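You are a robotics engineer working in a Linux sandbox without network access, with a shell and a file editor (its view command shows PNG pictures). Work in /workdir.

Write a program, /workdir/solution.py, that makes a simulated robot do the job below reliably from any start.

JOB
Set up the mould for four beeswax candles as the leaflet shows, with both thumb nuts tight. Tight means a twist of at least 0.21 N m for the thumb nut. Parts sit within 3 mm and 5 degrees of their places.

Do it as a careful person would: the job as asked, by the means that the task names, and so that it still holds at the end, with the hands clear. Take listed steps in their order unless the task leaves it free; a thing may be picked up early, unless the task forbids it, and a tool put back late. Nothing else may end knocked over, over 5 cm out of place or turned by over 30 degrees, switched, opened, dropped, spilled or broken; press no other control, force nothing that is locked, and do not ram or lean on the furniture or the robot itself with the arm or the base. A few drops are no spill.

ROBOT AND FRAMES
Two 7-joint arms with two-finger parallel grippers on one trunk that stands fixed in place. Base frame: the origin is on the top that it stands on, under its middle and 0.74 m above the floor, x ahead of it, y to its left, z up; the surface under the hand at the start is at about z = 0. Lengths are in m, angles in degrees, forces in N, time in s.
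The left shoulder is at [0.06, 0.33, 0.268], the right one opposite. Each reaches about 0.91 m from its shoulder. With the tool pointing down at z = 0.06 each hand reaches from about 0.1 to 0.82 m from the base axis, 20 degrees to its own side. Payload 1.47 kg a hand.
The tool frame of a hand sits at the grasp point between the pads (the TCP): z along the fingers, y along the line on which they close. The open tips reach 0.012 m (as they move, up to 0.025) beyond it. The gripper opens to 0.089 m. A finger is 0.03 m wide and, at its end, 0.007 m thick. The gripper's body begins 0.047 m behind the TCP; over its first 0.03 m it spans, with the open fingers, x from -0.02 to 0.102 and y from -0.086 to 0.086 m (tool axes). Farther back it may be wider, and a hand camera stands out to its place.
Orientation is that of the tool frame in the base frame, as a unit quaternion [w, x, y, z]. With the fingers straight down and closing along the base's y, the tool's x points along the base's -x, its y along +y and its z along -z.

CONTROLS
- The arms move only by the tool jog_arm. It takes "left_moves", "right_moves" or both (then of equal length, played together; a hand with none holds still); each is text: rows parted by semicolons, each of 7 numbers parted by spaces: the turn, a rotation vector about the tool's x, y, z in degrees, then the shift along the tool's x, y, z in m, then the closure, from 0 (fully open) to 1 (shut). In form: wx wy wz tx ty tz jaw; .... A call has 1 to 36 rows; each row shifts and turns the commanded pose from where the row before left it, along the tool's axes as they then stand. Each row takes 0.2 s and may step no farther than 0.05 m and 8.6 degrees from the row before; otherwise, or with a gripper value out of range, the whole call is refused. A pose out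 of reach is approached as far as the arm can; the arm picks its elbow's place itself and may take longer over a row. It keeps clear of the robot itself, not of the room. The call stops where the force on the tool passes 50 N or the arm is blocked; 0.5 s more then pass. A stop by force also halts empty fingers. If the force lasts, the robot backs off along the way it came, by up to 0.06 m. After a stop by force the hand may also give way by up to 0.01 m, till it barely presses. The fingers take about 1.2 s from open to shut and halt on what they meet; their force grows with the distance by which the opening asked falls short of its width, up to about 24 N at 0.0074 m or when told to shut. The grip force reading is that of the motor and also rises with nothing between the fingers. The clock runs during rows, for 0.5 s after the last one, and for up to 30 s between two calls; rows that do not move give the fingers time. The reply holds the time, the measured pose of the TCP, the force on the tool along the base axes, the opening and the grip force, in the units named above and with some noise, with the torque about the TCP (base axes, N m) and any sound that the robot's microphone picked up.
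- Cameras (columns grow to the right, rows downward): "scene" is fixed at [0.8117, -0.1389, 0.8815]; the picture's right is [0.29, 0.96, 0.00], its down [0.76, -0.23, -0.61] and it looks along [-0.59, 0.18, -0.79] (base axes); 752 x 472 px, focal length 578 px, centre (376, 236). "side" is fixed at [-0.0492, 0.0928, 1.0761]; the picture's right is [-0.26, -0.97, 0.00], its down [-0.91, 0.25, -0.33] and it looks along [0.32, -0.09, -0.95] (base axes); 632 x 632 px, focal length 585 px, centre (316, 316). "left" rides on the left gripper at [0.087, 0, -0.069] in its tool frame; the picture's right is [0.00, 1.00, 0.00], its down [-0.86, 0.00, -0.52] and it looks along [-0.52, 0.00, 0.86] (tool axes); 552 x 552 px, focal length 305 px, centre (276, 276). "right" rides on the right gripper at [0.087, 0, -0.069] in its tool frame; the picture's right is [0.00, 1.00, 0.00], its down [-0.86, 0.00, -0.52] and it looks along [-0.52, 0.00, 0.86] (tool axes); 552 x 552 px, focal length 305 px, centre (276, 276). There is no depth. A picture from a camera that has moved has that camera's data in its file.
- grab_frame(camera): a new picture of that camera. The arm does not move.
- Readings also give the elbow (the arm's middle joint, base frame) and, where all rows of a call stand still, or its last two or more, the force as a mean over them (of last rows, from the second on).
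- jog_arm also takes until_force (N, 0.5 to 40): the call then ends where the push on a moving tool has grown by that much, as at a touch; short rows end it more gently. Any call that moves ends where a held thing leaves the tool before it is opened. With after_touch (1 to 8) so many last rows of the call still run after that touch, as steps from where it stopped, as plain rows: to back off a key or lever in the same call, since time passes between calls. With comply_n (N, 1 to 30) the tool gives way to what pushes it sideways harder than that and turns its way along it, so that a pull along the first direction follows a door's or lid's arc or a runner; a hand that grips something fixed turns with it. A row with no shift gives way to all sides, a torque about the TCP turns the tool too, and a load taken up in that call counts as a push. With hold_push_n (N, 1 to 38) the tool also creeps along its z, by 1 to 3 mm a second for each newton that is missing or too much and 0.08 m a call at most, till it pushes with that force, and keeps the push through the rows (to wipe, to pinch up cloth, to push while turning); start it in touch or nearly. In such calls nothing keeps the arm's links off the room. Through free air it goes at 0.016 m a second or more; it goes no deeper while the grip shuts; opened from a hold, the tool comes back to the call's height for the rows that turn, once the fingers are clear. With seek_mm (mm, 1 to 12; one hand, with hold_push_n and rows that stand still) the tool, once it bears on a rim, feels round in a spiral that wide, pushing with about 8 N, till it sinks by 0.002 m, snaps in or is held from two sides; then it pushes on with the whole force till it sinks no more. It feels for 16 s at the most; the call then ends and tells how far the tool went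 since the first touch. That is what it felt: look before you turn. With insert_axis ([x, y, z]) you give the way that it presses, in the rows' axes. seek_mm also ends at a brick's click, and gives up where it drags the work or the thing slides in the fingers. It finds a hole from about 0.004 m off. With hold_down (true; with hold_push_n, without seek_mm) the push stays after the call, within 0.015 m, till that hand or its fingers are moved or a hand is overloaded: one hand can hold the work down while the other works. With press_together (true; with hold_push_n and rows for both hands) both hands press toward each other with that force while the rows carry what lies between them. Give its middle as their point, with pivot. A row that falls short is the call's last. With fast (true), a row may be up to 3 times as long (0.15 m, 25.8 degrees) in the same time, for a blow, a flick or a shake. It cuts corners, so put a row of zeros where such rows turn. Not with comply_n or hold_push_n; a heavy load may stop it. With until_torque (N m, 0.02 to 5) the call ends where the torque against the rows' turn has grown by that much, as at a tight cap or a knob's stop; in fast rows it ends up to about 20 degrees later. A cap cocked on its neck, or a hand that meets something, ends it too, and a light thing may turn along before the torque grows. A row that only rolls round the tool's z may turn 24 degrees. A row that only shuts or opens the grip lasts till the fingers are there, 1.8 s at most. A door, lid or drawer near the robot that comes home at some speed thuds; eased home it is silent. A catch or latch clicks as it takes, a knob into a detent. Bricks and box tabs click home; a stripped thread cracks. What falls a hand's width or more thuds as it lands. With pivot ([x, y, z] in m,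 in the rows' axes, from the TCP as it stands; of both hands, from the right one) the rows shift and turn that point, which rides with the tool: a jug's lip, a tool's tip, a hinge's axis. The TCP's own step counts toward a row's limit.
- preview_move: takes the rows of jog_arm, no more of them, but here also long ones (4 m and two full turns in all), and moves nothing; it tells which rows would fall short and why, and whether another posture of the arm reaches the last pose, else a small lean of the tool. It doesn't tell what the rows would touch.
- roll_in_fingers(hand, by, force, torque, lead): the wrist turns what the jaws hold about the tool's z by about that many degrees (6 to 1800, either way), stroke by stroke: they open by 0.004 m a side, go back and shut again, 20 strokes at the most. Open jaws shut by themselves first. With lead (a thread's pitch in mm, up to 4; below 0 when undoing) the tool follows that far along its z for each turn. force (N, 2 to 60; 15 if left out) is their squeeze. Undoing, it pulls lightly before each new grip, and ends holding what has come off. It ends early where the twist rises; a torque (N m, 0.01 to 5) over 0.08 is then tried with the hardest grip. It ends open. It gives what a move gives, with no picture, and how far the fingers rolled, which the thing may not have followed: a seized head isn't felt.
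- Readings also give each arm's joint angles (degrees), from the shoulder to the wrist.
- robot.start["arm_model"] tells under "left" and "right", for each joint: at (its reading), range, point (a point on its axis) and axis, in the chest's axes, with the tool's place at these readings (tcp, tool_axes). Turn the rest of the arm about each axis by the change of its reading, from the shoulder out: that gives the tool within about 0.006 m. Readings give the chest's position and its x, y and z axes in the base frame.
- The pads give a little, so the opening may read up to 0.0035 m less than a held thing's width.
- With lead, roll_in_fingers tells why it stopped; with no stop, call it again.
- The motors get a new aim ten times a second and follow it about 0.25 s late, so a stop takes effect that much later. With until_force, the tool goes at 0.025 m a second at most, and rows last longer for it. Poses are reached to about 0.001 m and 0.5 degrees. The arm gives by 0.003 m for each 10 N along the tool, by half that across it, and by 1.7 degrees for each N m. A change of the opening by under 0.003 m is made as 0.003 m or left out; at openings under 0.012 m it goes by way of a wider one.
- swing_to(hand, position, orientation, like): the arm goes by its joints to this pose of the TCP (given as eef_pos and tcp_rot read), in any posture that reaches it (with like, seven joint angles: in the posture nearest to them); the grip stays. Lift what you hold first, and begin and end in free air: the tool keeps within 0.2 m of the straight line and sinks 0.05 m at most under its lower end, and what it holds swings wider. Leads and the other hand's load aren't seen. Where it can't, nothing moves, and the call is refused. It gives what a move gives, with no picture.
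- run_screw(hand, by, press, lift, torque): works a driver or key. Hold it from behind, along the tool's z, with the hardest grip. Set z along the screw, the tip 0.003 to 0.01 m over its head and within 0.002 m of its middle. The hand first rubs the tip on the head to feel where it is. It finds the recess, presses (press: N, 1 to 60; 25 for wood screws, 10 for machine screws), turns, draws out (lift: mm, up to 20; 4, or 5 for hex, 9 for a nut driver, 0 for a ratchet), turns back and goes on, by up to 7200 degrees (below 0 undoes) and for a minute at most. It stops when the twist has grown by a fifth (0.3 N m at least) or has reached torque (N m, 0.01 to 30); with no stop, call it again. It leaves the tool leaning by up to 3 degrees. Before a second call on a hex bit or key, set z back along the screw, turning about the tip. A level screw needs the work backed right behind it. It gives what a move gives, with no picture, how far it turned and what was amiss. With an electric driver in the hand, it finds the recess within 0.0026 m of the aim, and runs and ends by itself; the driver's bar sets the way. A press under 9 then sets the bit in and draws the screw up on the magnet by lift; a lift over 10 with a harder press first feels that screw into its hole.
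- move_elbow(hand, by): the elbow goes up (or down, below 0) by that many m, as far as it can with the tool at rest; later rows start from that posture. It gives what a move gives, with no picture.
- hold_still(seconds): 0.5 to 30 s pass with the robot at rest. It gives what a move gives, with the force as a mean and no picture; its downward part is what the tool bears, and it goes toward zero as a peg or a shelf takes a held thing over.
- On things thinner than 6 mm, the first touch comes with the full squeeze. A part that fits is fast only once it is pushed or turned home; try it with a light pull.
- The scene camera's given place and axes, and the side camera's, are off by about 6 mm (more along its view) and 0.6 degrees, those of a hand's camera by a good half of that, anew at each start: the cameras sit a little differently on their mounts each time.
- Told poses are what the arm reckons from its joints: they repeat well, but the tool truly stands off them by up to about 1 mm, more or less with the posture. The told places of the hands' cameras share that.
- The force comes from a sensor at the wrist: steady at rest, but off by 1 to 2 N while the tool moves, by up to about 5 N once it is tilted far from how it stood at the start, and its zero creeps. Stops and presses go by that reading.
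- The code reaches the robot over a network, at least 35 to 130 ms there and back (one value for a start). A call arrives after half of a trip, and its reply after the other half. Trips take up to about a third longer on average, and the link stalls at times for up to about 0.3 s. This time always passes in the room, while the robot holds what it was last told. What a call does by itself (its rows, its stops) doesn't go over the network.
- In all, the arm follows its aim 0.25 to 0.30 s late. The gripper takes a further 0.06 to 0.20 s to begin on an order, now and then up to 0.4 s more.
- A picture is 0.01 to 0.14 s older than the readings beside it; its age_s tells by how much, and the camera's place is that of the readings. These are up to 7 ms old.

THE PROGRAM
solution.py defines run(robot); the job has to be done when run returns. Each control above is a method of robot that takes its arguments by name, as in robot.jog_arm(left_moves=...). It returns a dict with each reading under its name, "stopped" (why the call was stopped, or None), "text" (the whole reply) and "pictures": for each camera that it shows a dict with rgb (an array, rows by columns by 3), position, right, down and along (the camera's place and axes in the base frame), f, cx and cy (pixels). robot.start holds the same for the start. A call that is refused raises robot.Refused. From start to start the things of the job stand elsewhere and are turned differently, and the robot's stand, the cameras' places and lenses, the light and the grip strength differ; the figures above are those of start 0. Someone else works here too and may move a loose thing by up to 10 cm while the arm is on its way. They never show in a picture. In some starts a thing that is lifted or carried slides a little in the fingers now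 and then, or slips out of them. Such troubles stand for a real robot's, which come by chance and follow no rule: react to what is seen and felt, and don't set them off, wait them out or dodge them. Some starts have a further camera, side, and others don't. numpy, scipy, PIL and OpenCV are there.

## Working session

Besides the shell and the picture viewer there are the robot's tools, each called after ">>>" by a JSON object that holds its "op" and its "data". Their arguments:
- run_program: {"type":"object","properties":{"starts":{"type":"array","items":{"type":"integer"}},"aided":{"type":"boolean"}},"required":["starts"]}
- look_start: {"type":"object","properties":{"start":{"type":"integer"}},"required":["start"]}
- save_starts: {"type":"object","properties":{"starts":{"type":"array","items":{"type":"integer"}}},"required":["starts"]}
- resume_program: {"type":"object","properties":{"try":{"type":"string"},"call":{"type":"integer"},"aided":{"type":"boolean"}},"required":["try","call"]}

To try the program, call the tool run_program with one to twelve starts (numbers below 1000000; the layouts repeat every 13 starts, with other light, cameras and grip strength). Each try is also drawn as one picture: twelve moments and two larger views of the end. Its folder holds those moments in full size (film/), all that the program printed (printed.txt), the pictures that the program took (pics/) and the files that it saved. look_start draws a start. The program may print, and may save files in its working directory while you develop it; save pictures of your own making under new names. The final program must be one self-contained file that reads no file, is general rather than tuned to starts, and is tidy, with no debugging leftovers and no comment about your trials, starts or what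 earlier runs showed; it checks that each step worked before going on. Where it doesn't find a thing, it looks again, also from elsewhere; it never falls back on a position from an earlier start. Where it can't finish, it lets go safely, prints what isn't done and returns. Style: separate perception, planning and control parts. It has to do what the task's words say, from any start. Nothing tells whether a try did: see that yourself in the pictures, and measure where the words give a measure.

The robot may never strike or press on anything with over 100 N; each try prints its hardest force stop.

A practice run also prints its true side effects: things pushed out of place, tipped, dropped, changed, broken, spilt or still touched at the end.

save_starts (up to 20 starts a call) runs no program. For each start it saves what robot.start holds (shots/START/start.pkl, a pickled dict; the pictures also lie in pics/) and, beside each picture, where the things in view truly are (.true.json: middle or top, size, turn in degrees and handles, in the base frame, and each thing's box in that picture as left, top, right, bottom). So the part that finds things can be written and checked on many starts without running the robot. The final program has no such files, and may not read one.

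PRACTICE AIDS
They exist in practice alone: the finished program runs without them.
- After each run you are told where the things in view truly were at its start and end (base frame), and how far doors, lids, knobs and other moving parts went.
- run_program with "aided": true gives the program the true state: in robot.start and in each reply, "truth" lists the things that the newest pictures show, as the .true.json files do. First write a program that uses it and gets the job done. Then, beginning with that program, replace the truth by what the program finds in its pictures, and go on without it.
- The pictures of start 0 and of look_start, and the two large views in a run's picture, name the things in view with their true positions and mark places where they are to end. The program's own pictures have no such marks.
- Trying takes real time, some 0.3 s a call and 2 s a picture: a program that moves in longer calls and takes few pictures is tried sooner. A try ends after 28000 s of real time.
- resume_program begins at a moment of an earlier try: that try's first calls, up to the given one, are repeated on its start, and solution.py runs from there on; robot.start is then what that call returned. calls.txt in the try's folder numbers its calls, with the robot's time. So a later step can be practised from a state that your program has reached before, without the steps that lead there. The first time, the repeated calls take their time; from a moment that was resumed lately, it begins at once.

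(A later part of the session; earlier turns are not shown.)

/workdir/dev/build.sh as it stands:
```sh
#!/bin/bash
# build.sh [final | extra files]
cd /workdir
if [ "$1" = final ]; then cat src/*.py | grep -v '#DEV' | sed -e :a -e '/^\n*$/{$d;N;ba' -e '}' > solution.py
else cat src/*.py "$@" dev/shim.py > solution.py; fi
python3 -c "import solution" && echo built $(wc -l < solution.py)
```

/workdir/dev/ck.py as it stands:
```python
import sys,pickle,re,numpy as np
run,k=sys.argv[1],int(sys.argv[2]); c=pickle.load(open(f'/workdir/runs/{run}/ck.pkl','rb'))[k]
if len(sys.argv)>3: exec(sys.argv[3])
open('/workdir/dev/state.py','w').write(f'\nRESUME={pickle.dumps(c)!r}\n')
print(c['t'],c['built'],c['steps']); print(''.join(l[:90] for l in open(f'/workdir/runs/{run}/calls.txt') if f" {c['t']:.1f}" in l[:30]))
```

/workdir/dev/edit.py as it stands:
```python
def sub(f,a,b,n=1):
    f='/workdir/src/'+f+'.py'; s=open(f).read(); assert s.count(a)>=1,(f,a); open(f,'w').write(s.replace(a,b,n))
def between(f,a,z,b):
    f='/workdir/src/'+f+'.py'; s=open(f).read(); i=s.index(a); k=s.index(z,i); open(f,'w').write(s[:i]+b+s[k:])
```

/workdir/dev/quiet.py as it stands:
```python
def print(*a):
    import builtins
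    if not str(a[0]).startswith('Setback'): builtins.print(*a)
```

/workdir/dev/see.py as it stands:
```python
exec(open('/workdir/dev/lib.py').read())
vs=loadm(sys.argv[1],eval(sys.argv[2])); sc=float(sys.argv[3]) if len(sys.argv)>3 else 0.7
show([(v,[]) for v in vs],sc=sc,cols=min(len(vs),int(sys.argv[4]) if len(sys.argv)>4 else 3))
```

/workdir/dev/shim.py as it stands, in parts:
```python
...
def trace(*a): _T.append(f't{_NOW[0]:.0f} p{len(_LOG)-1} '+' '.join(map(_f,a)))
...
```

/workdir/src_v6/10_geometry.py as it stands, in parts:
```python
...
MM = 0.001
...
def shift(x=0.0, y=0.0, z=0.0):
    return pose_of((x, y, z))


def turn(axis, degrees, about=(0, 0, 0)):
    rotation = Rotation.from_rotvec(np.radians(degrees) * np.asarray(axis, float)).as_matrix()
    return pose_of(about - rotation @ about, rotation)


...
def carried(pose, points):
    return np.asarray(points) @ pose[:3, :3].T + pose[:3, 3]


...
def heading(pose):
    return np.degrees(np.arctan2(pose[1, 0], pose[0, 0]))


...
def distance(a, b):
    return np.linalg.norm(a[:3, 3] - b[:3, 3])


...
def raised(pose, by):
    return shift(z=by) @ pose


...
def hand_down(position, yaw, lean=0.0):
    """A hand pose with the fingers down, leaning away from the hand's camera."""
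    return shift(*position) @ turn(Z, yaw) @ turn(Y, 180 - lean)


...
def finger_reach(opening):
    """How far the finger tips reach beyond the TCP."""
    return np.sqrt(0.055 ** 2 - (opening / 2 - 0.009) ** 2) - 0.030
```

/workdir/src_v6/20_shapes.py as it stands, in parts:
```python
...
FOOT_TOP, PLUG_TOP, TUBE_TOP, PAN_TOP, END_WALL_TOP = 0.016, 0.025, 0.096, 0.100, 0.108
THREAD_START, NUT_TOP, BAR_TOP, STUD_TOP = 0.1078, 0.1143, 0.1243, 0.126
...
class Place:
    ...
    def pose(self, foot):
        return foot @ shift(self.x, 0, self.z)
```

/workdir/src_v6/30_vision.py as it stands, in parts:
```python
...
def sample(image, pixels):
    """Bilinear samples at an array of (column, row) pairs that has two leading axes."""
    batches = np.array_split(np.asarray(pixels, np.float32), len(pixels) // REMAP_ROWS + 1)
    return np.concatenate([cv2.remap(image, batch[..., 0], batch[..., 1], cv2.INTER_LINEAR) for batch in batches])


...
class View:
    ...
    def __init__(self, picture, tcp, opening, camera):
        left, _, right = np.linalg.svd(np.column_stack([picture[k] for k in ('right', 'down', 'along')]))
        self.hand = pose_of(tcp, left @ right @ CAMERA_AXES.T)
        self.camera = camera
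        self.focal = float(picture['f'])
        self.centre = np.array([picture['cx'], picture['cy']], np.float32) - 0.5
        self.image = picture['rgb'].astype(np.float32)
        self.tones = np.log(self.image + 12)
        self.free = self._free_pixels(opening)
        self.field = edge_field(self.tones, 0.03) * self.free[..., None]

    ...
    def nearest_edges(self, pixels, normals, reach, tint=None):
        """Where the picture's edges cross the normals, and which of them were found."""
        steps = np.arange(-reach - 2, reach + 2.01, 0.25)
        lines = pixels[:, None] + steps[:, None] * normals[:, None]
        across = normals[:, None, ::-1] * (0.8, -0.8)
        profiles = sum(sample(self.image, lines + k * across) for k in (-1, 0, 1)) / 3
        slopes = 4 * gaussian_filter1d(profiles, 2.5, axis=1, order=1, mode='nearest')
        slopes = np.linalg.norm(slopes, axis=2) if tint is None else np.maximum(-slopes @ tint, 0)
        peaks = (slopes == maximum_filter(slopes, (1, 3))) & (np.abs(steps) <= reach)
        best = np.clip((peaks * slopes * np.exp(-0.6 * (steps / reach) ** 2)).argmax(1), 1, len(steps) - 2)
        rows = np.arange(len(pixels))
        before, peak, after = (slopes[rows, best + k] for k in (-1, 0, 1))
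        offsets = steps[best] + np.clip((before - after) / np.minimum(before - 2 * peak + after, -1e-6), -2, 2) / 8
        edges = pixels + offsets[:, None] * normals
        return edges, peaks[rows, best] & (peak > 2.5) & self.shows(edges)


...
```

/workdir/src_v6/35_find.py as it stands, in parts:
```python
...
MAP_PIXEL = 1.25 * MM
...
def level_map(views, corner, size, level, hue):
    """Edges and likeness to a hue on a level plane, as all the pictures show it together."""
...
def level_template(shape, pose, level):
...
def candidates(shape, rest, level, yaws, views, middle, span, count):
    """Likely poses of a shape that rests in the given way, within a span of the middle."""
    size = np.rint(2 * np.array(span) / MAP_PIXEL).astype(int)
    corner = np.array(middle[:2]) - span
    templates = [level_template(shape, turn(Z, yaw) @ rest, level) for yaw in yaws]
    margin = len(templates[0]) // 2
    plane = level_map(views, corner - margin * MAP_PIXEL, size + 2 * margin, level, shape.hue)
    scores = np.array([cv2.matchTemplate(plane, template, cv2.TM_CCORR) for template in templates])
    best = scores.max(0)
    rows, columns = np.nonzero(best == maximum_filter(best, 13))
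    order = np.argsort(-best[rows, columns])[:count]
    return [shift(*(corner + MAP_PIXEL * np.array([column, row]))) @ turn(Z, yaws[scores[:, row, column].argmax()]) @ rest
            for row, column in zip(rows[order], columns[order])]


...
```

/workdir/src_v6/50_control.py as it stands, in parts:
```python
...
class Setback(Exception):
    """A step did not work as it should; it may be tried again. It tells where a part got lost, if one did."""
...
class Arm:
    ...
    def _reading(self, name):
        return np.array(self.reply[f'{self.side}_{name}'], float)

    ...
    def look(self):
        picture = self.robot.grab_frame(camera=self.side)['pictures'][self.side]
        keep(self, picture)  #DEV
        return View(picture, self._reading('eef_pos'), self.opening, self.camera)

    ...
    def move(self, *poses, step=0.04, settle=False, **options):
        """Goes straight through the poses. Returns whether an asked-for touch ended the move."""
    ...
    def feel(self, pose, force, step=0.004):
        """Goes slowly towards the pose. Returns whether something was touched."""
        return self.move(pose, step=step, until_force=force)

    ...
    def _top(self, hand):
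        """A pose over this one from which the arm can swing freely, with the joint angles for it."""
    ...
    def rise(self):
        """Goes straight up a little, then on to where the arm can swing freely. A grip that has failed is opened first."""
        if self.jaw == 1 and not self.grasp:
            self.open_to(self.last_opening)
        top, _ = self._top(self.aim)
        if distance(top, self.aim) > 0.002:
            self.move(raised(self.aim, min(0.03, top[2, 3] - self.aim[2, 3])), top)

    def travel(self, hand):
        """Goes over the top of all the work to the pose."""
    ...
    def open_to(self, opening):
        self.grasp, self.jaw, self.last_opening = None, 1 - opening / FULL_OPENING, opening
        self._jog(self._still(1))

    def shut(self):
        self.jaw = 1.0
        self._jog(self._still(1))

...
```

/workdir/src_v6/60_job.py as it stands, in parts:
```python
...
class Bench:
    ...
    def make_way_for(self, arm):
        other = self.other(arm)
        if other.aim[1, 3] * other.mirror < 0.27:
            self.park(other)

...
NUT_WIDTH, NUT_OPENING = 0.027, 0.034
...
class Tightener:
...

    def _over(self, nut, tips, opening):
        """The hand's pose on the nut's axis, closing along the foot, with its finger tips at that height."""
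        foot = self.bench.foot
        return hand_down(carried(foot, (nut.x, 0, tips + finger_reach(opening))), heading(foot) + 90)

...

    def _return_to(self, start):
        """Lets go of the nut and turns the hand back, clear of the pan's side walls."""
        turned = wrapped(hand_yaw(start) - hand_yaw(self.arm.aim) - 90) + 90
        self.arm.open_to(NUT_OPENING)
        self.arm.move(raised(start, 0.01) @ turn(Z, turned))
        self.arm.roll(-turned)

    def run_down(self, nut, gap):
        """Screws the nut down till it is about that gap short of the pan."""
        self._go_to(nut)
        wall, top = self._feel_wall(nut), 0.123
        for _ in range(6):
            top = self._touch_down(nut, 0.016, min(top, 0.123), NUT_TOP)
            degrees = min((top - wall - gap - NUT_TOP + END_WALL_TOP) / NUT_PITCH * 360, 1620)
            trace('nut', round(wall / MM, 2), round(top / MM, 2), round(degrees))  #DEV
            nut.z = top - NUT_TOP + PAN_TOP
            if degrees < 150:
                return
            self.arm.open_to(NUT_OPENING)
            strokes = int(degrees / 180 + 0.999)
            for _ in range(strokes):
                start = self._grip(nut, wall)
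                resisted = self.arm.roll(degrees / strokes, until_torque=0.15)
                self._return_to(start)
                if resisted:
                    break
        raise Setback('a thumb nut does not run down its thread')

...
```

```bash
cd /workdir && cat > /tmp/e.py <<'EOF'
exec(open('/workdir/dev/edit.py').read())
sub('35_find','''    templates = [level_template(shape, turn(Z, yaw) @ rest, level) for yaw in yaws]
    margin = len(templates[0]) // 2
    plane = level_map(views, corner - margin * MAP_PIXEL, size + 2 * margin, level, shape.hue)
    scores = np.array([cv2.matchTemplate(plane, template, cv2.TM_CCORR) for template in templates])
    best = scores.max(0)
    rows, columns = np.nonzero(best == maximum_filter(best, 13))
    order = np.argsort(-best[rows, columns])[:count]
    return [shift(*(corner + MAP_PIXEL * np.array([column, row]))) @ turn(Z, yaws[scores[:, row, column].argmax()]) @ rest
''','''    margin = len(level_template(shape, turn(Z, yaws[0]) @ rest, level)) // 2
    plane = level_map(views, corner - margin * MAP_PIXEL, size + 2 * margin, level, shape.hue)
    best = best_yaws = -np.inf
    for yaw in yaws:
        scores = cv2.matchTemplate(plane, level_template(shape, turn(Z, yaw) @ rest, level), cv2.TM_CCORR)
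        best, best_yaws = np.maximum(scores, best), np.where(scores > best, yaw, best_yaws)
    rows, columns = np.nonzero(best == maximum_filter(best, 13))
    order = np.argsort(-best[rows, columns])[:count]
    return [shift(*(corner + MAP_PIXEL * np.array([column, row]))) @ turn(Z, best_yaws[row, column]) @ rest
''')
sub('30_vision','''        self.image = picture['rgb'].astype(np.float32)
        self.tones = np.log(self.image + 12)
''','''        self.image = picture['rgb']
        self.tones = np.log(np.float32(self.image) + 12)
''')
sub('30_vision','''        across = normals[:, None, ::-1] * (0.8, -0.8)
        profiles = sum(sample(self.image, lines + k * across) for k in (-1, 0, 1)) / 3
''','''        image, across = np.float32(self.image), normals[:, None, ::-1] * (0.8, -0.8)
        profiles = sum(sample(image, lines + k * across) for k in (-1, 0, 1)) / 3
''')
sub('50_control','''        """Goes straight up a little, then on to where the arm can swing freely. A grip that has failed is opened first."""
        if self.jaw == 1 and not self.grasp:
            self.open_to(self.last_opening)
        top, _ = self._top(self.aim)
        if distance(top, self.aim) > 0.002:
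            self.move(raised(self.aim, min(0.03, top[2, 3] - self.aim[2, 3])), top)
''','''        """Goes to where the arm can swing freely, setting off as steeply as its own base allows.

        A grip that has failed is opened first.
        """
        if self.jaw == 1 and not self.grasp:
            self.open_to(self.last_opening)
        top, _ = self._top(self.aim)
        if distance(top, self.aim) < 0.002:
            return
        for outward in (0, 0.25, 0.6, 1):
            ahead = (top - self.aim)[:3, 3]
            try:
                self.move(shift(*outward * ahead[:2], min(0.03, ahead[2])) @ self.aim, top)
                return
            except OutOfReach:
                if outward == 1:
                    raise
''')
EOF
python3 /tmp/e.py && python3 dev/mem.py
```

```text
import 82 MB peak; 82 now 0.7 s
views 251 MB peak; 231 now 1.4 s
racked left 287 MB peak; 249 now 11.8 s
[('thumb nut', np.float64(1.7)), ('thumb nut', np.float64(1.69)), ('pouring pan', np.float64(1.36)), ('wick bar', np.float64(1.31))]
racked right 287 MB peak; 249 now 22.1 s
[('wick pin', np.float64(1.91)), ('wick pin', np.float64(1.89)), ('wick pin', np.float64(1.85)), ('wick pin', np.float64(1.83)), ('tube', np.float64(1.72)), ('tube', np.float64(1.7)), ('tube', np.float64(1.64)), ('tube', np.float64(1.42))]
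[[ 0.156  0.581 -0.799  0.491]
 [-0.988  0.092 -0.127 -0.005]
 [ 0.     0.809  0.588  0.   ]
 [ 0.     0.     0.     1.   ]]
leaflet 314 MB peak; 236 now 25.2 s
astray tube 314 MB peak; 294 now 43.6 s
astray thumb nut 419 MB peak; 333 now 50.7 s
astray wick pin 419 MB peak; 317 now 56.5 s
astray pouring pan 419 MB peak; 317 now 68.6 s
astray wick bar 419 MB peak; 317 now 102.6 s
```

```bash
cd /workdir && grep -n -B22 -A14 "STOP" runs/052_start69/trace.txt | cut -c1-260 | tail -48; sed -n 440,470p runs/052_start69/calls.txt | tr '\n' ';'
```

```text
131-t530 p74 closer thumb nut [0.2  0.25 0.01]
132-t546 p77 collar 0 0.15
133-t546 p77 collar 0.22 0.05
134-t546 p77 collar 0.04 -0.39
135-t546 p77 search thumb nut [0.25 0.26]
136-t561 p79 DETOUR <380.0 200.0 300.0|-173.5 48.0 0.0>
137-t563 p79 DETOUR <380.0 200.0 300.0|156.6 88.8 -0.0>
138-t566 p79 NO VIEW <244.5 219.6 190.0|156.6 88.8 -0.0> the left arm refused a move: it found no way there; nothing moved
--
162-t692 p95 miss [-1.1 -0.6  0.6] [ 0.   0.  -0.1]
163-t707 p98 collar 0.18 0.08
164-t707 p98 closer thumb nut [0.35 0.02 0.01]  nut:upr[351  24   8]t0e1.11h0.7
165-t707 p98 plan  nut:upr[351  24   8]t0e1.11h0.7 [left 0.027 0.0015 0 134 0 0 False]
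166-t718 p99 see <0.2 -0.0 0.6|0.1 0.7 2.0> 1.13 0.59 1.13
167-t721 p100 see <-0.2 -0.1 -0.6|-0.0 -0.6 -0.7> 1.14 0.73 1.2
168-t724 p100 took thumb nut left <351.4 23.5 27.7|-165.2 71.0 1.6> 25.9 27.8
169-t724 p100 way out [0.   0.   0.01]
170-t730 p101 hold <0.1 -0.3 -0.2|-0.0 -0.0 -0.0> 1.34
171-t730 p101 mould <0.1 -0.1 0.0|0.0 0.0 -0.5> 0.8
172-t733 p102 hold <0.2 -0.0 -0.2|-0.0 -0.1 -0.0> 1.32
173-t733 p102 mould <-0.6 -0.3 0.0|0.0 0.0 0.3> 0.87
174-t736 p102 lined up <-0.0 0.2 21.9|-0.1 -0.1 -0.1>
175-t738 p102 entry False <0.1 0.2 -5.6|-0.2 -0.1 -0.1>
176-t740 p102 down True 0.5 [ 0.2 -0.7  0. ]
177-t743 p103 seated thumb nut <0.7 0.2 0.8|0.0 0.0 0.7> 0.82 0.79
178-t743 p103 CK 9 7
179-t752 p105 mould <0.4 0.4 0.0|0.0 0.0 -0.0> 0.86
180-t772 p105 nut 107.5 121.3 1620
181-t877 p105 nut 107.5 115.6 334
182-t880 p105 miss [ 0.1 -0.2 -0.4] [-0.2 -0.5  0.5]
183-t908 p105 nut 107.5 114.4 -13
184:t923 p105 STOP left <201.4 140.6 140.6|0.4 180.0 0.2> stopped in row 5 (left hand): the force on the tool passed its limit at 50 N (the readings are from after the stop); the commanded pose is now the measured one
185-t923 p105 SETBACK the left arm was stopped: stopped in row 5 (left hand): the force on the tool passed its limit at 50 N (the readings are from after the stop); the commanded pose is now the measured one
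186:t924 p105 STOP left <201.6 142.1 179.0|0.0 180.0 -0.4> stopped in row 2 (left hand): the held thing left the tool; the commanded pose is now the measured one
187-t924 p105 SETBACK the left arm was stopped: stopped in row 2 (left hand): the held thing left the tool; the commanded pose is now the measured one
188-t936 p107 mould <0.4 -0.9 0.0|0.0 0.0 -0.0> 0.82
189-t956 p107 nut 109.6 121.7 1620
190-t1062 p107 nut 109.6 116.4 145
191-t1062 p107 CK 10 7
192-t1094 p107 tighten 107.6 False 165 -0.01 0 1 3 4 4 4 3 4 3 2 4 3
193-t1100 p107 miss [-1.1 -0.7  0.2] [ 0.1  0.3 -0.2]
194-t1123 p107 tighten 107.4 True 126 -0.01 0 3 1 3 5 6 6 15 17 20 22 22 28 29
195-t1160 p107 tighten 109.9 False 165 0 0 3 5 5 4 5 6 5 5 5 4 8
196-t1199 p107 tighten 109.4 False 165.5 0 0 1 8 7 8 5 10 8 11 10 13 10 11 12 12 12 10 11 14 13 11 13
197-t1267 p107 tighten 109.2 False 168 0 0 -1 -9 9 10 10 8 12 13 12 6 13 14 14 15 15 3 14 15 12 13 17 13 12 13 12 13 14 12 13 15 10 9 8 13 17 11 10 12 11 15 15 17 14 19 18 14 13 19
198-t1308 p107 tighten 108.4 True 80.5 0 0 21 18 18 21 22 18 18 19 19 16 12 8 4 -13 -5 -10 23 17 28 19 20 26 29
199-t1338 p107 tighten 107.3 True 14 -0.003 0 27 21 17 12
200-t1369 p107 tighten 108.5 True 24.5 0 0 25 23 27 21 19 15 12
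440 879.7 s jog_arm;441 881.5 s jog_arm;442 884.0 s jog_arm;443 885.9 s jog_arm;444 887.0 s jog_arm;445 889.5 s jog_arm;446 890.7 s jog_arm;447 892.4 s jog_arm;448 895.0 s jog_arm;449 897.0 s jog_arm;450 898.1 s jog_arm;451 900.6 s jog_arm;452 901.7 s jog_arm;453 903.5 s jog_arm;454 905.0 s jog_arm;455 906.8 s jog_arm;456 908.1 s jog_arm;457 909.5 s jog_arm;458 911.3 s jog_arm;459 914.2 s swing_to;460 916.0 s jog_arm;461 917.2 s jog_arm;462 918.4 s jog_arm;463 919.9 s jog_arm;464 922.6 s jog_arm;465 923.7 s jog_arm;466 925.6 s jog_arm;467 927.5 s jog_arm;468 932.3 s swing_to;469 932.8 s grab_frame;470 935.7 s swing_to;
```

```bash
cd /workdir && python3 dev/ck.py 052_start69 9 && cat > dev/f.py <<'EOF'
def truth(robot,tag):
    r=robot.grab_frame(camera='scene')
    for t in r.get('truth',[]):
        if any(k in str(t.get('name')) for k in('tube','pan','nut','foot')) and 'board' not in str(t.get('name')): trace('TRUTH',tag,{k:v for k,v in t.items() if k not in('box','size','handles')})
def experiment(j,robot):
    b=j.bench; t=j.tightener; a=t.arm
    a.aim=a.pose; a.jaw=1-0.033/0.089
    def rd(tag): trace(tag,a.pose,round(a.opening/MM,1),a._reading('grip_force'),a._reading('contact_force'),a._reading('ft_torque'))
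    rd('start'); truth(robot,'start'); a.look()
    for k in range(16):
        a.move(raised(a.aim,-0.0005)); rd(k)
        if np.linalg.norm(a._reading('contact_force'))>12: break
    a.look(); truth(robot,'end')
EOF
dev/build.sh dev/quiet.py dev/state.py dev/f.py
```

```text
743.0 [0, 1, 2, 3, 4, 5, 6] 4
359 743.0 s jog_arm

built 2030
```

>>> {"op": "resume_program", "data": {"try": "052_start69", "call": 463, "aided": true}}

```text
start 69: the program ran to its end; ended at 931 s after 20 calls; force stops 0; side effects: cm pan is still touched; picture: runs/055_start69/film.png
truly, at the start (base frame, m): mould foot middle [0.202, 0.024, 0.063], turned -90.0 degrees; mould tube middle [0.207, -0.189, 0.048], turned -86.0 degrees; wick pin middle [0.354, -0.153, 0.065], turned -86.0 degrees; mould tube middle [0.214, -0.288, 0.048], turned -86.0 degrees; wick pin middle [0.358, -0.203, 0.065], turned -86.0 degrees; mould tube middle [0.286, -0.183, 0.048], turned -86.0 degrees; wick pin middle [0.361, -0.252, 0.065], turned -86.0 degrees; mould tube middle [0.294, -0.282, 0.048], turned -86.0 degrees; wick pin middle [0.365, -0.303, 0.065], turned -86.0 degrees; pouring pan middle [0.333, 0.32, 0.025], turned -90.0 degrees; wick bar middle [0.261, 0.32, 0.021], turned -90.0 degrees; thumb nut middle [0.201, 0.37, 0.015], turned -90.0 degrees; thumb nut middle [0.201, 0.27, 0.015], turned -90.0 degrees; mould leaflet middle [0.582, 0.123, 0.133], turned -84.0 degrees; mould pan board middle [0.273, 0.32, 0.008], turned -90.0 degrees; mould tube board middle [0.275, -0.234, 0.027], turned -86.0 degrees
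truly, at the end (base frame, m): mould foot middle [0.202, 0.024, 0.063], turned -90.0 degrees; mould tube middle [0.202, 0.0, 0.056], turned 140.0 degrees; wick pin middle [0.354, -0.153, 0.065], turned -86.0 degrees; mould tube middle [0.202, -0.048, 0.056], turned 168.0 degrees; wick pin middle [0.358, -0.203, 0.065], turned -86.0 degrees; mould tube middle [0.202, 0.097, 0.056], turned 155.0 degrees; wick pin middle [0.361, -0.252, 0.065], turned -86.0 degrees; mould tube middle [0.202, 0.048, 0.056], turned 172.0 degrees; wick pin middle [0.365, -0.303, 0.065], turned -86.0 degrees; pouring pan middle [0.202, 0.024, 0.105], turned -90.0 degrees; wick bar middle [0.261, 0.32, 0.021], turned -90.0 degrees; thumb nut middle [0.202, 0.138, 0.115], turned -113.0 degrees; thumb nut middle [0.202, -0.09, 0.108], turned 47.0 degrees; mould pan board middle [0.273, 0.32, 0.008], turned -90.0 degrees; yellow t-shirt middle [0.287, -0.485, 0.033], its own corners (two of the hem, then the upper outer ends) [[0.29, -0.551, 0.002], [0.292, -0.495, 0.001], [0.385, -0.457, 0.001], [0.209, -0.542, 0.006]], the middle of its top edge [0.293, -0.403, 0.002], 20% lying open; mould tube board middle [0.275, -0.234, 0.027], turned -86.0 degrees
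end t 930.6
```

```bash
cd /workdir && cat runs/055_start69/trace.txt | cut -c1-250; python3 dev/see.py 055_start69 "[0,1]" 1.0 2
```

```text
t0 p-1 start <202.0 138.1 138.5|-0.4 -179.8 -0.0> 34.3 0.1 [-0.1 -0.6 -0.9] [ 0.07 -0.02 -0.01]
t0 p-1 TRUTH start {'name': 'mould foot', 'centre': [0.202, 0.024, 0.063], 'yaw': -90.0, 'tilt': 0, 'foot_top_z': [0.0, 0.126]}
t0 p-1 TRUTH start {'name': 'mould tube', 'centre': [0.202, 0.0, 0.056], 'yaw': 140.0, 'tilt': 0, 'foot_top_z': [0.016, 0.096]}
t0 p-1 TRUTH start {'name': 'mould tube', 'centre': [0.202, -0.048, 0.056], 'yaw': 168.0, 'tilt': 0, 'foot_top_z': [0.016, 0.096]}
t0 p-1 TRUTH start {'name': 'mould tube', 'centre': [0.202, 0.097, 0.056], 'yaw': 155.0, 'tilt': 0, 'foot_top_z': [0.016, 0.096]}
t0 p-1 TRUTH start {'name': 'mould tube', 'centre': [0.202, 0.048, 0.056], 'yaw': 172.0, 'tilt': 0, 'foot_top_z': [0.016, 0.096]}
t0 p-1 TRUTH start {'name': 'pouring pan', 'centre': [0.202, 0.024, 0.105], 'yaw': -90.0, 'tilt': 0, 'foot_top_z': [0.096, 0.113]}
t0 p-1 TRUTH start {'name': 'thumb nut', 'centre': [0.202, 0.138, 0.115], 'yaw': -113.0, 'tilt': 0, 'foot_top_z': [0.108, 0.122]}
t0 p-1 TRUTH start {'name': 'thumb nut', 'centre': [0.202, -0.09, 0.108], 'yaw': 47.0, 'tilt': 0, 'foot_top_z': [0.101, 0.115]}
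t918 p0 0 <202.0 138.0 138.7|-0.4 -179.8 -0.0> 34.3 0.1 [ 0.  -0.6 -0.6] [ 0.06 -0.01 -0.01]
t919 p0 1 <202.2 138.1 137.6|-0.4 -179.8 -0.0> 34.3 0.1 [ 0.5 -0.4 -0.7] [ 0.03  0.07 -0.01]
t920 p0 2 <202.2 138.0 137.6|-0.4 -179.8 -0.0> 34.3 0.1 [ 0.5 -0.2 -0.6] [ 0.01  0.07 -0.01]
t920 p0 3 <202.2 138.1 136.4|-0.4 -179.8 -0.0> 34.3 0.1 [ 0.7 -0.6 -0.4] [ 0.05  0.11 -0.01]
t921 p0 4 <202.2 138.0 136.5|-0.4 -179.8 -0.0> 34.3 0.1 [ 0.5 -0.7 -0.4] [ 0.06  0.08 -0.01]
t922 p0 5 <201.9 138.2 135.4|-0.4 -179.8 -0.0> 34.3 0.0 [ 0.5 -0.6 -0.7] [0.06 0.07 0.  ]
t923 p0 6 <201.9 138.2 135.5|-0.4 -179.8 -0.0> 34.3 0.1 [ 0.6 -0.6 -0.7] [0.06 0.08 0.  ]
t924 p0 7 <202.0 138.2 134.4|-0.4 -179.8 -0.0> 34.3 0.1 [ 0.3 -0.5 -0.5] [0.04 0.04 0.  ]
t925 p0 8 <202.0 138.2 134.4|-0.4 -179.8 -0.0> 34.3 0.0 [ 0.4 -0.8 -0.5] [0.08 0.06 0.  ]
t926 p0 9 <202.1 138.1 133.4|-0.4 -179.8 -0.0> 34.3 0.0 [ 0.4 -0.4 -0.5] [0.03 0.04 0.  ]
t926 p0 10 <202.1 138.1 133.5|-0.4 -179.8 -0.0> 34.3 0.0 [ 0.4 -0.5 -0.5] [0.04 0.04 0.  ]
t927 p0 11 <202.1 137.9 132.6|-0.4 -179.8 0.2> 34.3 0.3 [ 0.2 -1.3  0.2] [ 0.09  0.01 -0.01]
t928 p0 12 <202.1 137.9 132.6|-0.4 -179.8 0.2> 34.3 0.9 [ 0.3 -1.7  0.1] [ 0.11  0.01 -0.02]
t929 p0 13 <202.1 137.8 132.5|-0.4 -179.8 0.2> 34.3 0.2 [-0.2 -0.6  2.5] [ 0.07  0.   -0.02]
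t930 p0 miss [ 0.1 -0.3  1.5] [-0.1  0.  -0. ]
t930 p0 14 <202.1 137.8 132.5|-0.4 -179.8 0.2> 34.3 0.4 [-0.1 -0.3  2.6] [ 0.03  0.   -0.02]
t931 p0 15 <202.1 137.2 132.1|-0.4 -179.8 0.4> 34.8 0.6 [-0.7 -0.9  4.5] [-0.03 -0.03 -0.02]
t931 p1 TRUTH end {'name': 'mould foot', 'centre': [0.202, 0.024, 0.063], 'yaw': -90.0, 'tilt': 0, 'foot_top_z': [0.0, 0.126]}
t931 p1 TRUTH end {'name': 'mould tube', 'centre': [0.202, 0.0, 0.056], 'yaw': 140.0, 'tilt': 0, 'foot_top_z': [0.016, 0.096]}
t931 p1 TRUTH end {'name': 'mould tube', 'centre': [0.202, -0.048, 0.056], 'yaw': 168.0, 'tilt': 0, 'foot_top_z': [0.016, 0.096]}
t931 p1 TRUTH end {'name': 'mould tube', 'centre': [0.202, 0.097, 0.056], 'yaw': 155.0, 'tilt': 0, 'foot_top_z': [0.016, 0.096]}
t931 p1 TRUTH end {'name': 'mould tube', 'centre': [0.202, 0.048, 0.056], 'yaw': 172.0, 'tilt': 0, 'foot_top_z': [0.016, 0.096]}
t931 p1 TRUTH end {'name': 'pouring pan', 'centre': [0.202, 0.024, 0.105], 'yaw': -90.0, 'tilt': 0, 'foot_top_z': [0.096, 0.113]}
t931 p1 TRUTH end {'name': 'thumb nut', 'centre': [0.202, 0.138, 0.115], 'yaw': -113.0, 'tilt': 0, 'foot_top_z': [0.108, 0.122]}
t931 p1 TRUTH end {'name': 'thumb nut', 'centre': [0.202, -0.09, 0.108], 'yaw': 47.0, 'tilt': 0, 'foot_top_z': [0.101, 0.115]}
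```

View /workdir/v/a.png

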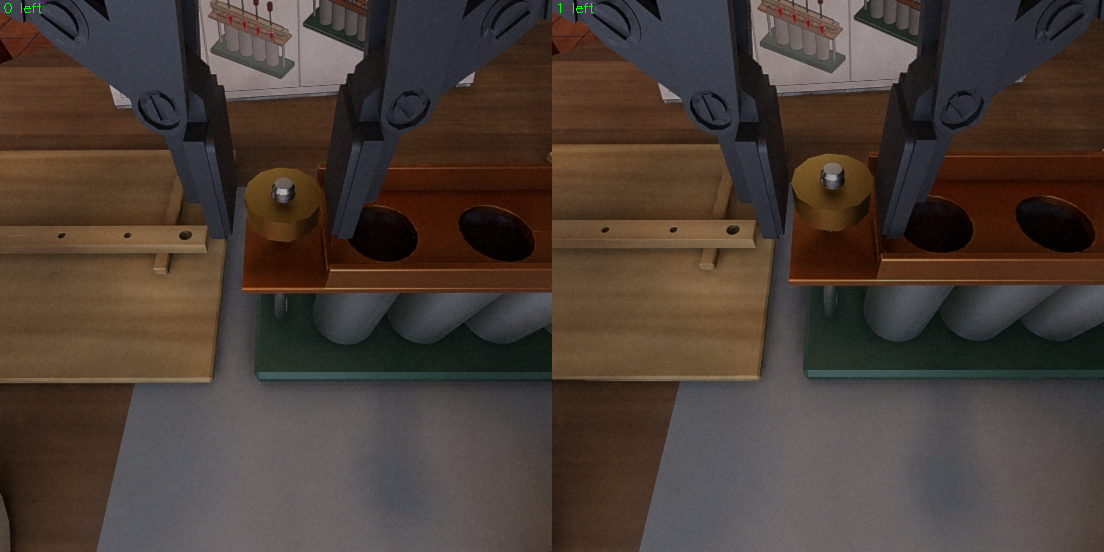

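```bash
cd /workdir && cat > /tmp/e.py <<'EOF'
exec(open('/workdir/dev/edit.py').read())
between('60_job','    def _over(self, nut, tips, opening):','    def _return_to(self, start):','''    def _over(self, x, tips, opening):
        """The hand's pose that far along the foot, closing along it, with the finger tips at that height."""
        foot = self.bench.foot
        return hand_down(carried(foot, (x, 0, tips + finger_reach(opening))), heading(foot) + 90)

    def _go_to(self, nut):
        self.bench.make_way_for(self.arm)
        self.arm.rise()
        self.arm.open_to(NUT_OPENING)
        self.arm.travel(self._over(nut.x, STUD_TOP + 0.01, NUT_OPENING))

    def _touch_down(self, x, opening, highest, lowest):
        """The height at which fingers that far apart meet something, that far along the foot."""
        arm = self.arm
        arm.move(self._over(x, STUD_TOP, opening), step=0.02)
        arm.open_to(opening)
        if not arm.feel(self._over(x, highest + 0.003, opening), 8, 0.005):
            if arm.feel(self._over(x, lowest - 0.003, opening), 2, 0.002):
                height = arm.pose[2, 3] - finger_reach(arm.opening)
                arm.move(self._over(x, max(height + 0.008, 0.121), opening), step=0.01)
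                return height
        raise Setback('the pan or a thumb nut was not felt where it should be')

    def _feel_wall(self, nut):
        """The height of the pan's end wall beside the nut, felt with the inner finger squarely over it."""
        return self._touch_down(nut.x + 0.0014 * np.sign(nut.x), NUT_OPENING, END_WALL_TOP + 0.003, END_WALL_TOP)

    def _grip(self, nut, wall):
        """Shuts the fingers on the nut; returns the hand's pose."""
        start = self._over(nut.x, wall + 0.0026, NUT_WIDTH)
        self.arm.move(start, step=0.01)
        self.arm.shut()
        if abs(self.arm.opening - NUT_WIDTH) > 0.004:
            raise Setback('the fingers missed a thumb nut')
        return start

''')
sub('60_job','top = self._touch_down(nut, 0.016,','top = self._touch_down(nut.x, 0.016,')
EOF
python3 /tmp/e.py; cat dev/edit.py; sed -n 420,470p src/60_job.py; cat dev/walls.py
```

```text
def sub(f,a,b,n=1):
    f='/workdir/src/'+f+'.py'; s=open(f).read(); assert s.count(a)>=1,(f,a); open(f,'w').write(s.replace(a,b,n))
def between(f,a,z,b):
    f='/workdir/src/'+f+'.py'; s=open(f).read(); i=s.index(a); k=s.index(z,i); open(f,'w').write(s[:i]+b+s[k:])

class Tightener:
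    """Turns the thumb nuts with the left hand, whose finger tips pass just over the pan's end walls."""

    def __init__(self, bench):
        self.bench, self.arm = bench, bench.arms['left']

    def _over(self, x, tips, opening):
        """The hand's pose that far along the foot, closing along it, with the finger tips at that height."""
        foot = self.bench.foot
        return hand_down(carried(foot, (x, 0, tips + finger_reach(opening))), heading(foot) + 90)

    def _go_to(self, nut):
        self.bench.make_way_for(self.arm)
        self.arm.rise()
        self.arm.open_to(NUT_OPENING)
        self.arm.travel(self._over(nut.x, STUD_TOP + 0.01, NUT_OPENING))

    def _touch_down(self, x, opening, highest, lowest):
        """The height at which fingers that far apart meet something, that far along the foot."""
        arm = self.arm
        arm.move(self._over(x, STUD_TOP, opening), step=0.02)
        arm.open_to(opening)
        if not arm.feel(self._over(x, highest + 0.003, opening), 8, 0.005):
            if arm.feel(self._over(x, lowest - 0.003, opening), 2, 0.002):
                height = arm.pose[2, 3] - finger_reach(arm.opening)
                arm.move(self._over(x, max(height + 0.008, 0.121), opening), step=0.01)
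                return height
        raise Setback('the pan or a thumb nut was not felt where it should be')

    def _feel_wall(self, nut):
        """The height of the pan's end wall beside the nut, felt with the inner finger squarely over it."""
        return self._touch_down(nut.x + 0.0014 * np.sign(nut.x), NUT_OPENING, END_WALL_TOP + 0.003, END_WALL_TOP)

    def _grip(self, nut, wall):
        """Shuts the fingers on the nut; returns the hand's pose."""
        start = self._over(nut.x, wall + 0.0026, NUT_WIDTH)
        self.arm.move(start, step=0.01)
        self.arm.shut()
        if abs(self.arm.opening - NUT_WIDTH) > 0.004:
            raise Setback('the fingers missed a thumb nut')
        return start

    def _return_to(self, start):
        """Lets go of the nut and turns the hand back, clear of the pan's side walls."""
        turned = wrapped(hand_yaw(start) - hand_yaw(self.arm.aim) - 90) + 90
        self.arm.open_to(NUT_OPENING)
        self.arm.move(raised(start, 0.01) @ turn(Z, turned))
        self.arm.roll(-turned)

    def run_down(self, nut, gap):
import sys,glob,re
for r in sorted(sum((glob.glob(f'/workdir/runs/{p}_start*') for p in sys.argv[1:]),[])):
    try: L=open(r+'/trace.txt').read().split('\n')
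    except: continue
    seeks=[]; last=None
    for l in L:
        if ' entry ' in l: last=l
        if 'it sank' in l or 'feel' in l and 'STOP' in l:
            y=float(re.search(r'<(\S+) (\S+)',l).group(2)); seeks.append(('B' if y>0 else 'A')+f"{float(l.split()[0][1:])-float(last.split()[0][1:]):.0f}s"+last.split('True')[-1].split('|')[0])
    walls=[]
    for l in L:
        m=re.search(r'p\d+ nut (\S+) (\S+)',l)
        if m and (not walls or walls[-1]!=m.group(1)): walls.append(m.group(1))
    if seeks or any(float(w)>108.8 for w in walls): print(r[-11:],seeks,walls)
    else: print(r[-2:],end=' ')
```

```bash
cd /workdir && python3 dev/ck.py 052_start66 6 && dev/build.sh dev/state.py
```

```text
295.3 [0, 1, 2, 3, 4, 5] 5
177 295.3 s jog_arm

built 2014
```

>>> {"op": "resume_program", "data": {"try": "052_start66", "call": 177}}

```text
start 66: the program ran to its end; ended at 934 s after 487 calls; force stops 0; side effects: none; picture: runs/056_start66/film.png
truly, at the start (base frame, m): mould foot middle [0.228, 0.031, 0.063], turned -93.0 degrees; mould tube middle [0.21, -0.184, 0.048], turned -95.0 degrees; wick pin middle [0.361, -0.172, 0.065], turned -95.0 degrees; mould tube middle [0.202, -0.284, 0.048], turned -95.0 degrees; wick pin middle [0.357, -0.222, 0.065], turned -95.0 degrees; mould tube middle [0.289, -0.191, 0.048], turned -95.0 degrees; wick pin middle [0.352, -0.271, 0.065], turned -95.0 degrees; mould tube middle [0.281, -0.29, 0.048], turned -95.0 degrees; wick pin middle [0.349, -0.321, 0.065], turned -95.0 degrees; pouring pan middle [0.338, 0.341, 0.025], turned -83.0 degrees; wick bar middle [0.267, 0.331, 0.021], turned -83.0 degrees; thumb nut middle [0.201, 0.373, 0.015], turned -83.0 degrees; thumb nut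 middle [0.214, 0.274, 0.015], turned -83.0 degrees; mould leaflet middle [0.579, 0.012, 0.133], turned -82.0 degrees; mould tube board middle [0.27, -0.239, 0.027], turned -95.0 degrees; mould pan board middle [0.279, 0.333, 0.008], turned -83.0 degrees
truly, at the end (base frame, m): mould foot middle [0.227, 0.031, 0.063], turned -93.0 degrees; mould tube middle [0.226, 0.008, 0.056], turned 128.0 degrees; wick pin middle [0.223, -0.04, 0.085], turned -106.0 degrees; mould tube middle [0.223, -0.041, 0.056], turned 155.0 degrees; wick pin middle [0.226, 0.008, 0.085], turned -104.0 degrees; mould tube middle [0.231, 0.103, 0.056], turned 136.0 degrees; wick pin middle [0.228, 0.056, 0.085], turned -103.0 degrees; mould tube middle [0.228, 0.055, 0.056], turned 162.0 degrees; wick pin middle [0.231, 0.102, 0.085], turned -104.0 degrees; pouring pan middle [0.227, 0.032, 0.104], turned -93.0 degrees; wick bar middle [0.227, 0.031, 0.119], turned -93.0 degrees; thumb nut middle [0.221, -0.083, 0.107], turned -140.0 degrees; thumb nut middle [0.234, 0.145, 0.107], turned -79.0 degrees; yellow t-shirt middle [0.287, -0.485, 0.033], its own corners (two of the hem, then the upper outer ends) [[0.29, -0.551, 0.002], [0.292, -0.495, 0.001], [0.385, -0.457, 0.001], [0.209, -0.543, 0.006]], the middle of its top edge [0.293, -0.403, 0.002], 20% lying open; mould pan board middle [0.279, 0.333, 0.008], turned -83.0 degrees; mould tube board middle [0.27, -0.24, 0.027], turned -95.0 degrees
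Setback: the thumb nut is no longer where it was.
The mould is set up.
end t 933.6
```

```bash
cd /workdir && cut -c1-200 runs/056_start66/trace.txt | head -48; dev/build.sh dev/quiet.py
```

```text
t0 p-1 CK 0 6
t0 p-1 plan  nut:uprR[201 372  15]t0e1.00h1.0 [left 0.027 0.0015 0 197 8 0 False]
t301 p0 see <-6.2 -5.2 0.0|0.0 0.0 0.0> 0.12 0.02 0.12
t301 p0 SETBACK the thumb nut is no longer where it was
t302 p0 REACH left <204.3 373.3 77.1|176.6 25.6 -12.5>
t302 p0 miss [ -61.8  -18.  -113.2] [-0.   0.1 -0.1]
t310 p2 mould <-0.2 -0.4 0.0|0.0 0.0 0.3> 0.84
t310 p2 seated thumb nut <0.8 0.9 -1.2|0.0 0.0 0.6> 0.88 0.86
t310 p2 seated thumb nut <0.0 0.4 -0.6|0.0 0.0 0.0> -0 0.03
t310 p2 CK 1 6
t321 p4 DETOUR <380.0 200.0 300.0|178.1 25.9 -0.0>
t323 p4 DETOUR <380.0 200.0 300.0|107.6 144.3 -0.0>
t326 p4 NO VIEW <266.1 391.3 190.0|107.6 144.3 -0.0> the left arm refused a move: it found no way there; nothing moved
t326 p4 collar 0.18 0.06
t326 p4 closer thumb nut [0.2  0.37 0.01]  nut:upr[233 313  15]t1e1.14h0.9
t326 p4 plan  nut:upr[233 313  15]t1e1.14h0.9 [left 0.027 0.0015 0 189 0 0 False]
t335 p5 see <0.6 1.6 1.0|-0.5 0.2 1.6> 1.14 0.8 1.14
t338 p6 see <-0.3 -0.6 -1.1|-0.5 0.1 -1.3> 1.11 0.47 1.11
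t340 p6 took thumb nut left <235.7 313.9 35.6|179.4 14.9 -2.5> 28 27.7
t340 p6 way out [0.   0.   0.01]
t347 p7 hold <-0.4 -0.1 0.3|0.0 0.5 -0.0> 1.31
t347 p7 mould <0.3 0.5 0.0|0.0 0.0 -0.1> 0.82
t349 p8 hold <-0.1 0.0 0.1|0.0 0.1 0.0> 1.29
t349 p8 mould <-0.3 -0.1 0.0|0.0 0.0 0.0> 0.83
t351 p8 lined up <0.1 0.2 21.4|0.1 0.0 -0.2>
t353 p8 entry True <-1.0 0.4 -2.5|0.1 0.1 -0.2>
t362 p8 STOP left <226.0 -83.3 134.4|-179.4 3.9 0.5> stopped in row 3 (left hand): it sank and bears again, or is held from two sides; the commanded pose is now the measured one
t363 p8 down True -0.6 [ 1.3 -0.4  0.2]
t365 p9 seated thumb nut <0.7 1.6 0.7|0.0 0.0 0.7> 0.85 0.66
t365 p9 CK 2 7
t371 p11 mould <0.1 -0.3 0.0|0.0 0.0 0.0> 0.83
t388 p11 nut 108.2 121.6 1620
t482 p11 nut 108.2 116.1 275
t506 p11 nut 108.2 114.9 -71
t522 p11 nut 108.5 121.8 1620
t542 p11 miss [0.9 1.  0.1] [0.  0.3 0. ]
t584 p11 miss [-1.  -0.8  0.4] [ 0.5  0.1 -0.1]
t612 p11 nut 108.5 116.2 412
t642 p11 nut 108.5 114.9 38
t642 p11 CK 3 7
t667 p11 tighten 108.1 False 165 0.02 0 3 3 1 -2 2 2 1 3 2 2 2
t697 p11 tighten 107.9 True 162 0.02 0 2 0 2 1 1 4 6 18 22 12 15 12 7 3 -2 -11 -3 22 22 35
t731 p11 tighten 108.6 True 140 0.01 0 7 6 7 2 8 8 11 15 8 11 12 19 20 12 25 26 32
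t757 p11 tighten 107.9 True 28 0.007 0 17 13 8 1 -3 -10 17 44
t779 p11 tighten 108.2 True 10.5 0.017 0 17 34 36
t781 p11 CK 4 7
t781 p11 plan  bar:uprR[267 330  21]t0e1.00h1.0 [left 0.018 -0.005 0 180 0 0 False]
t788 p12 see <2.0 -0.2 0.0|0.0 0.0 0.1> 1.24 1 1.24
built 2015
```

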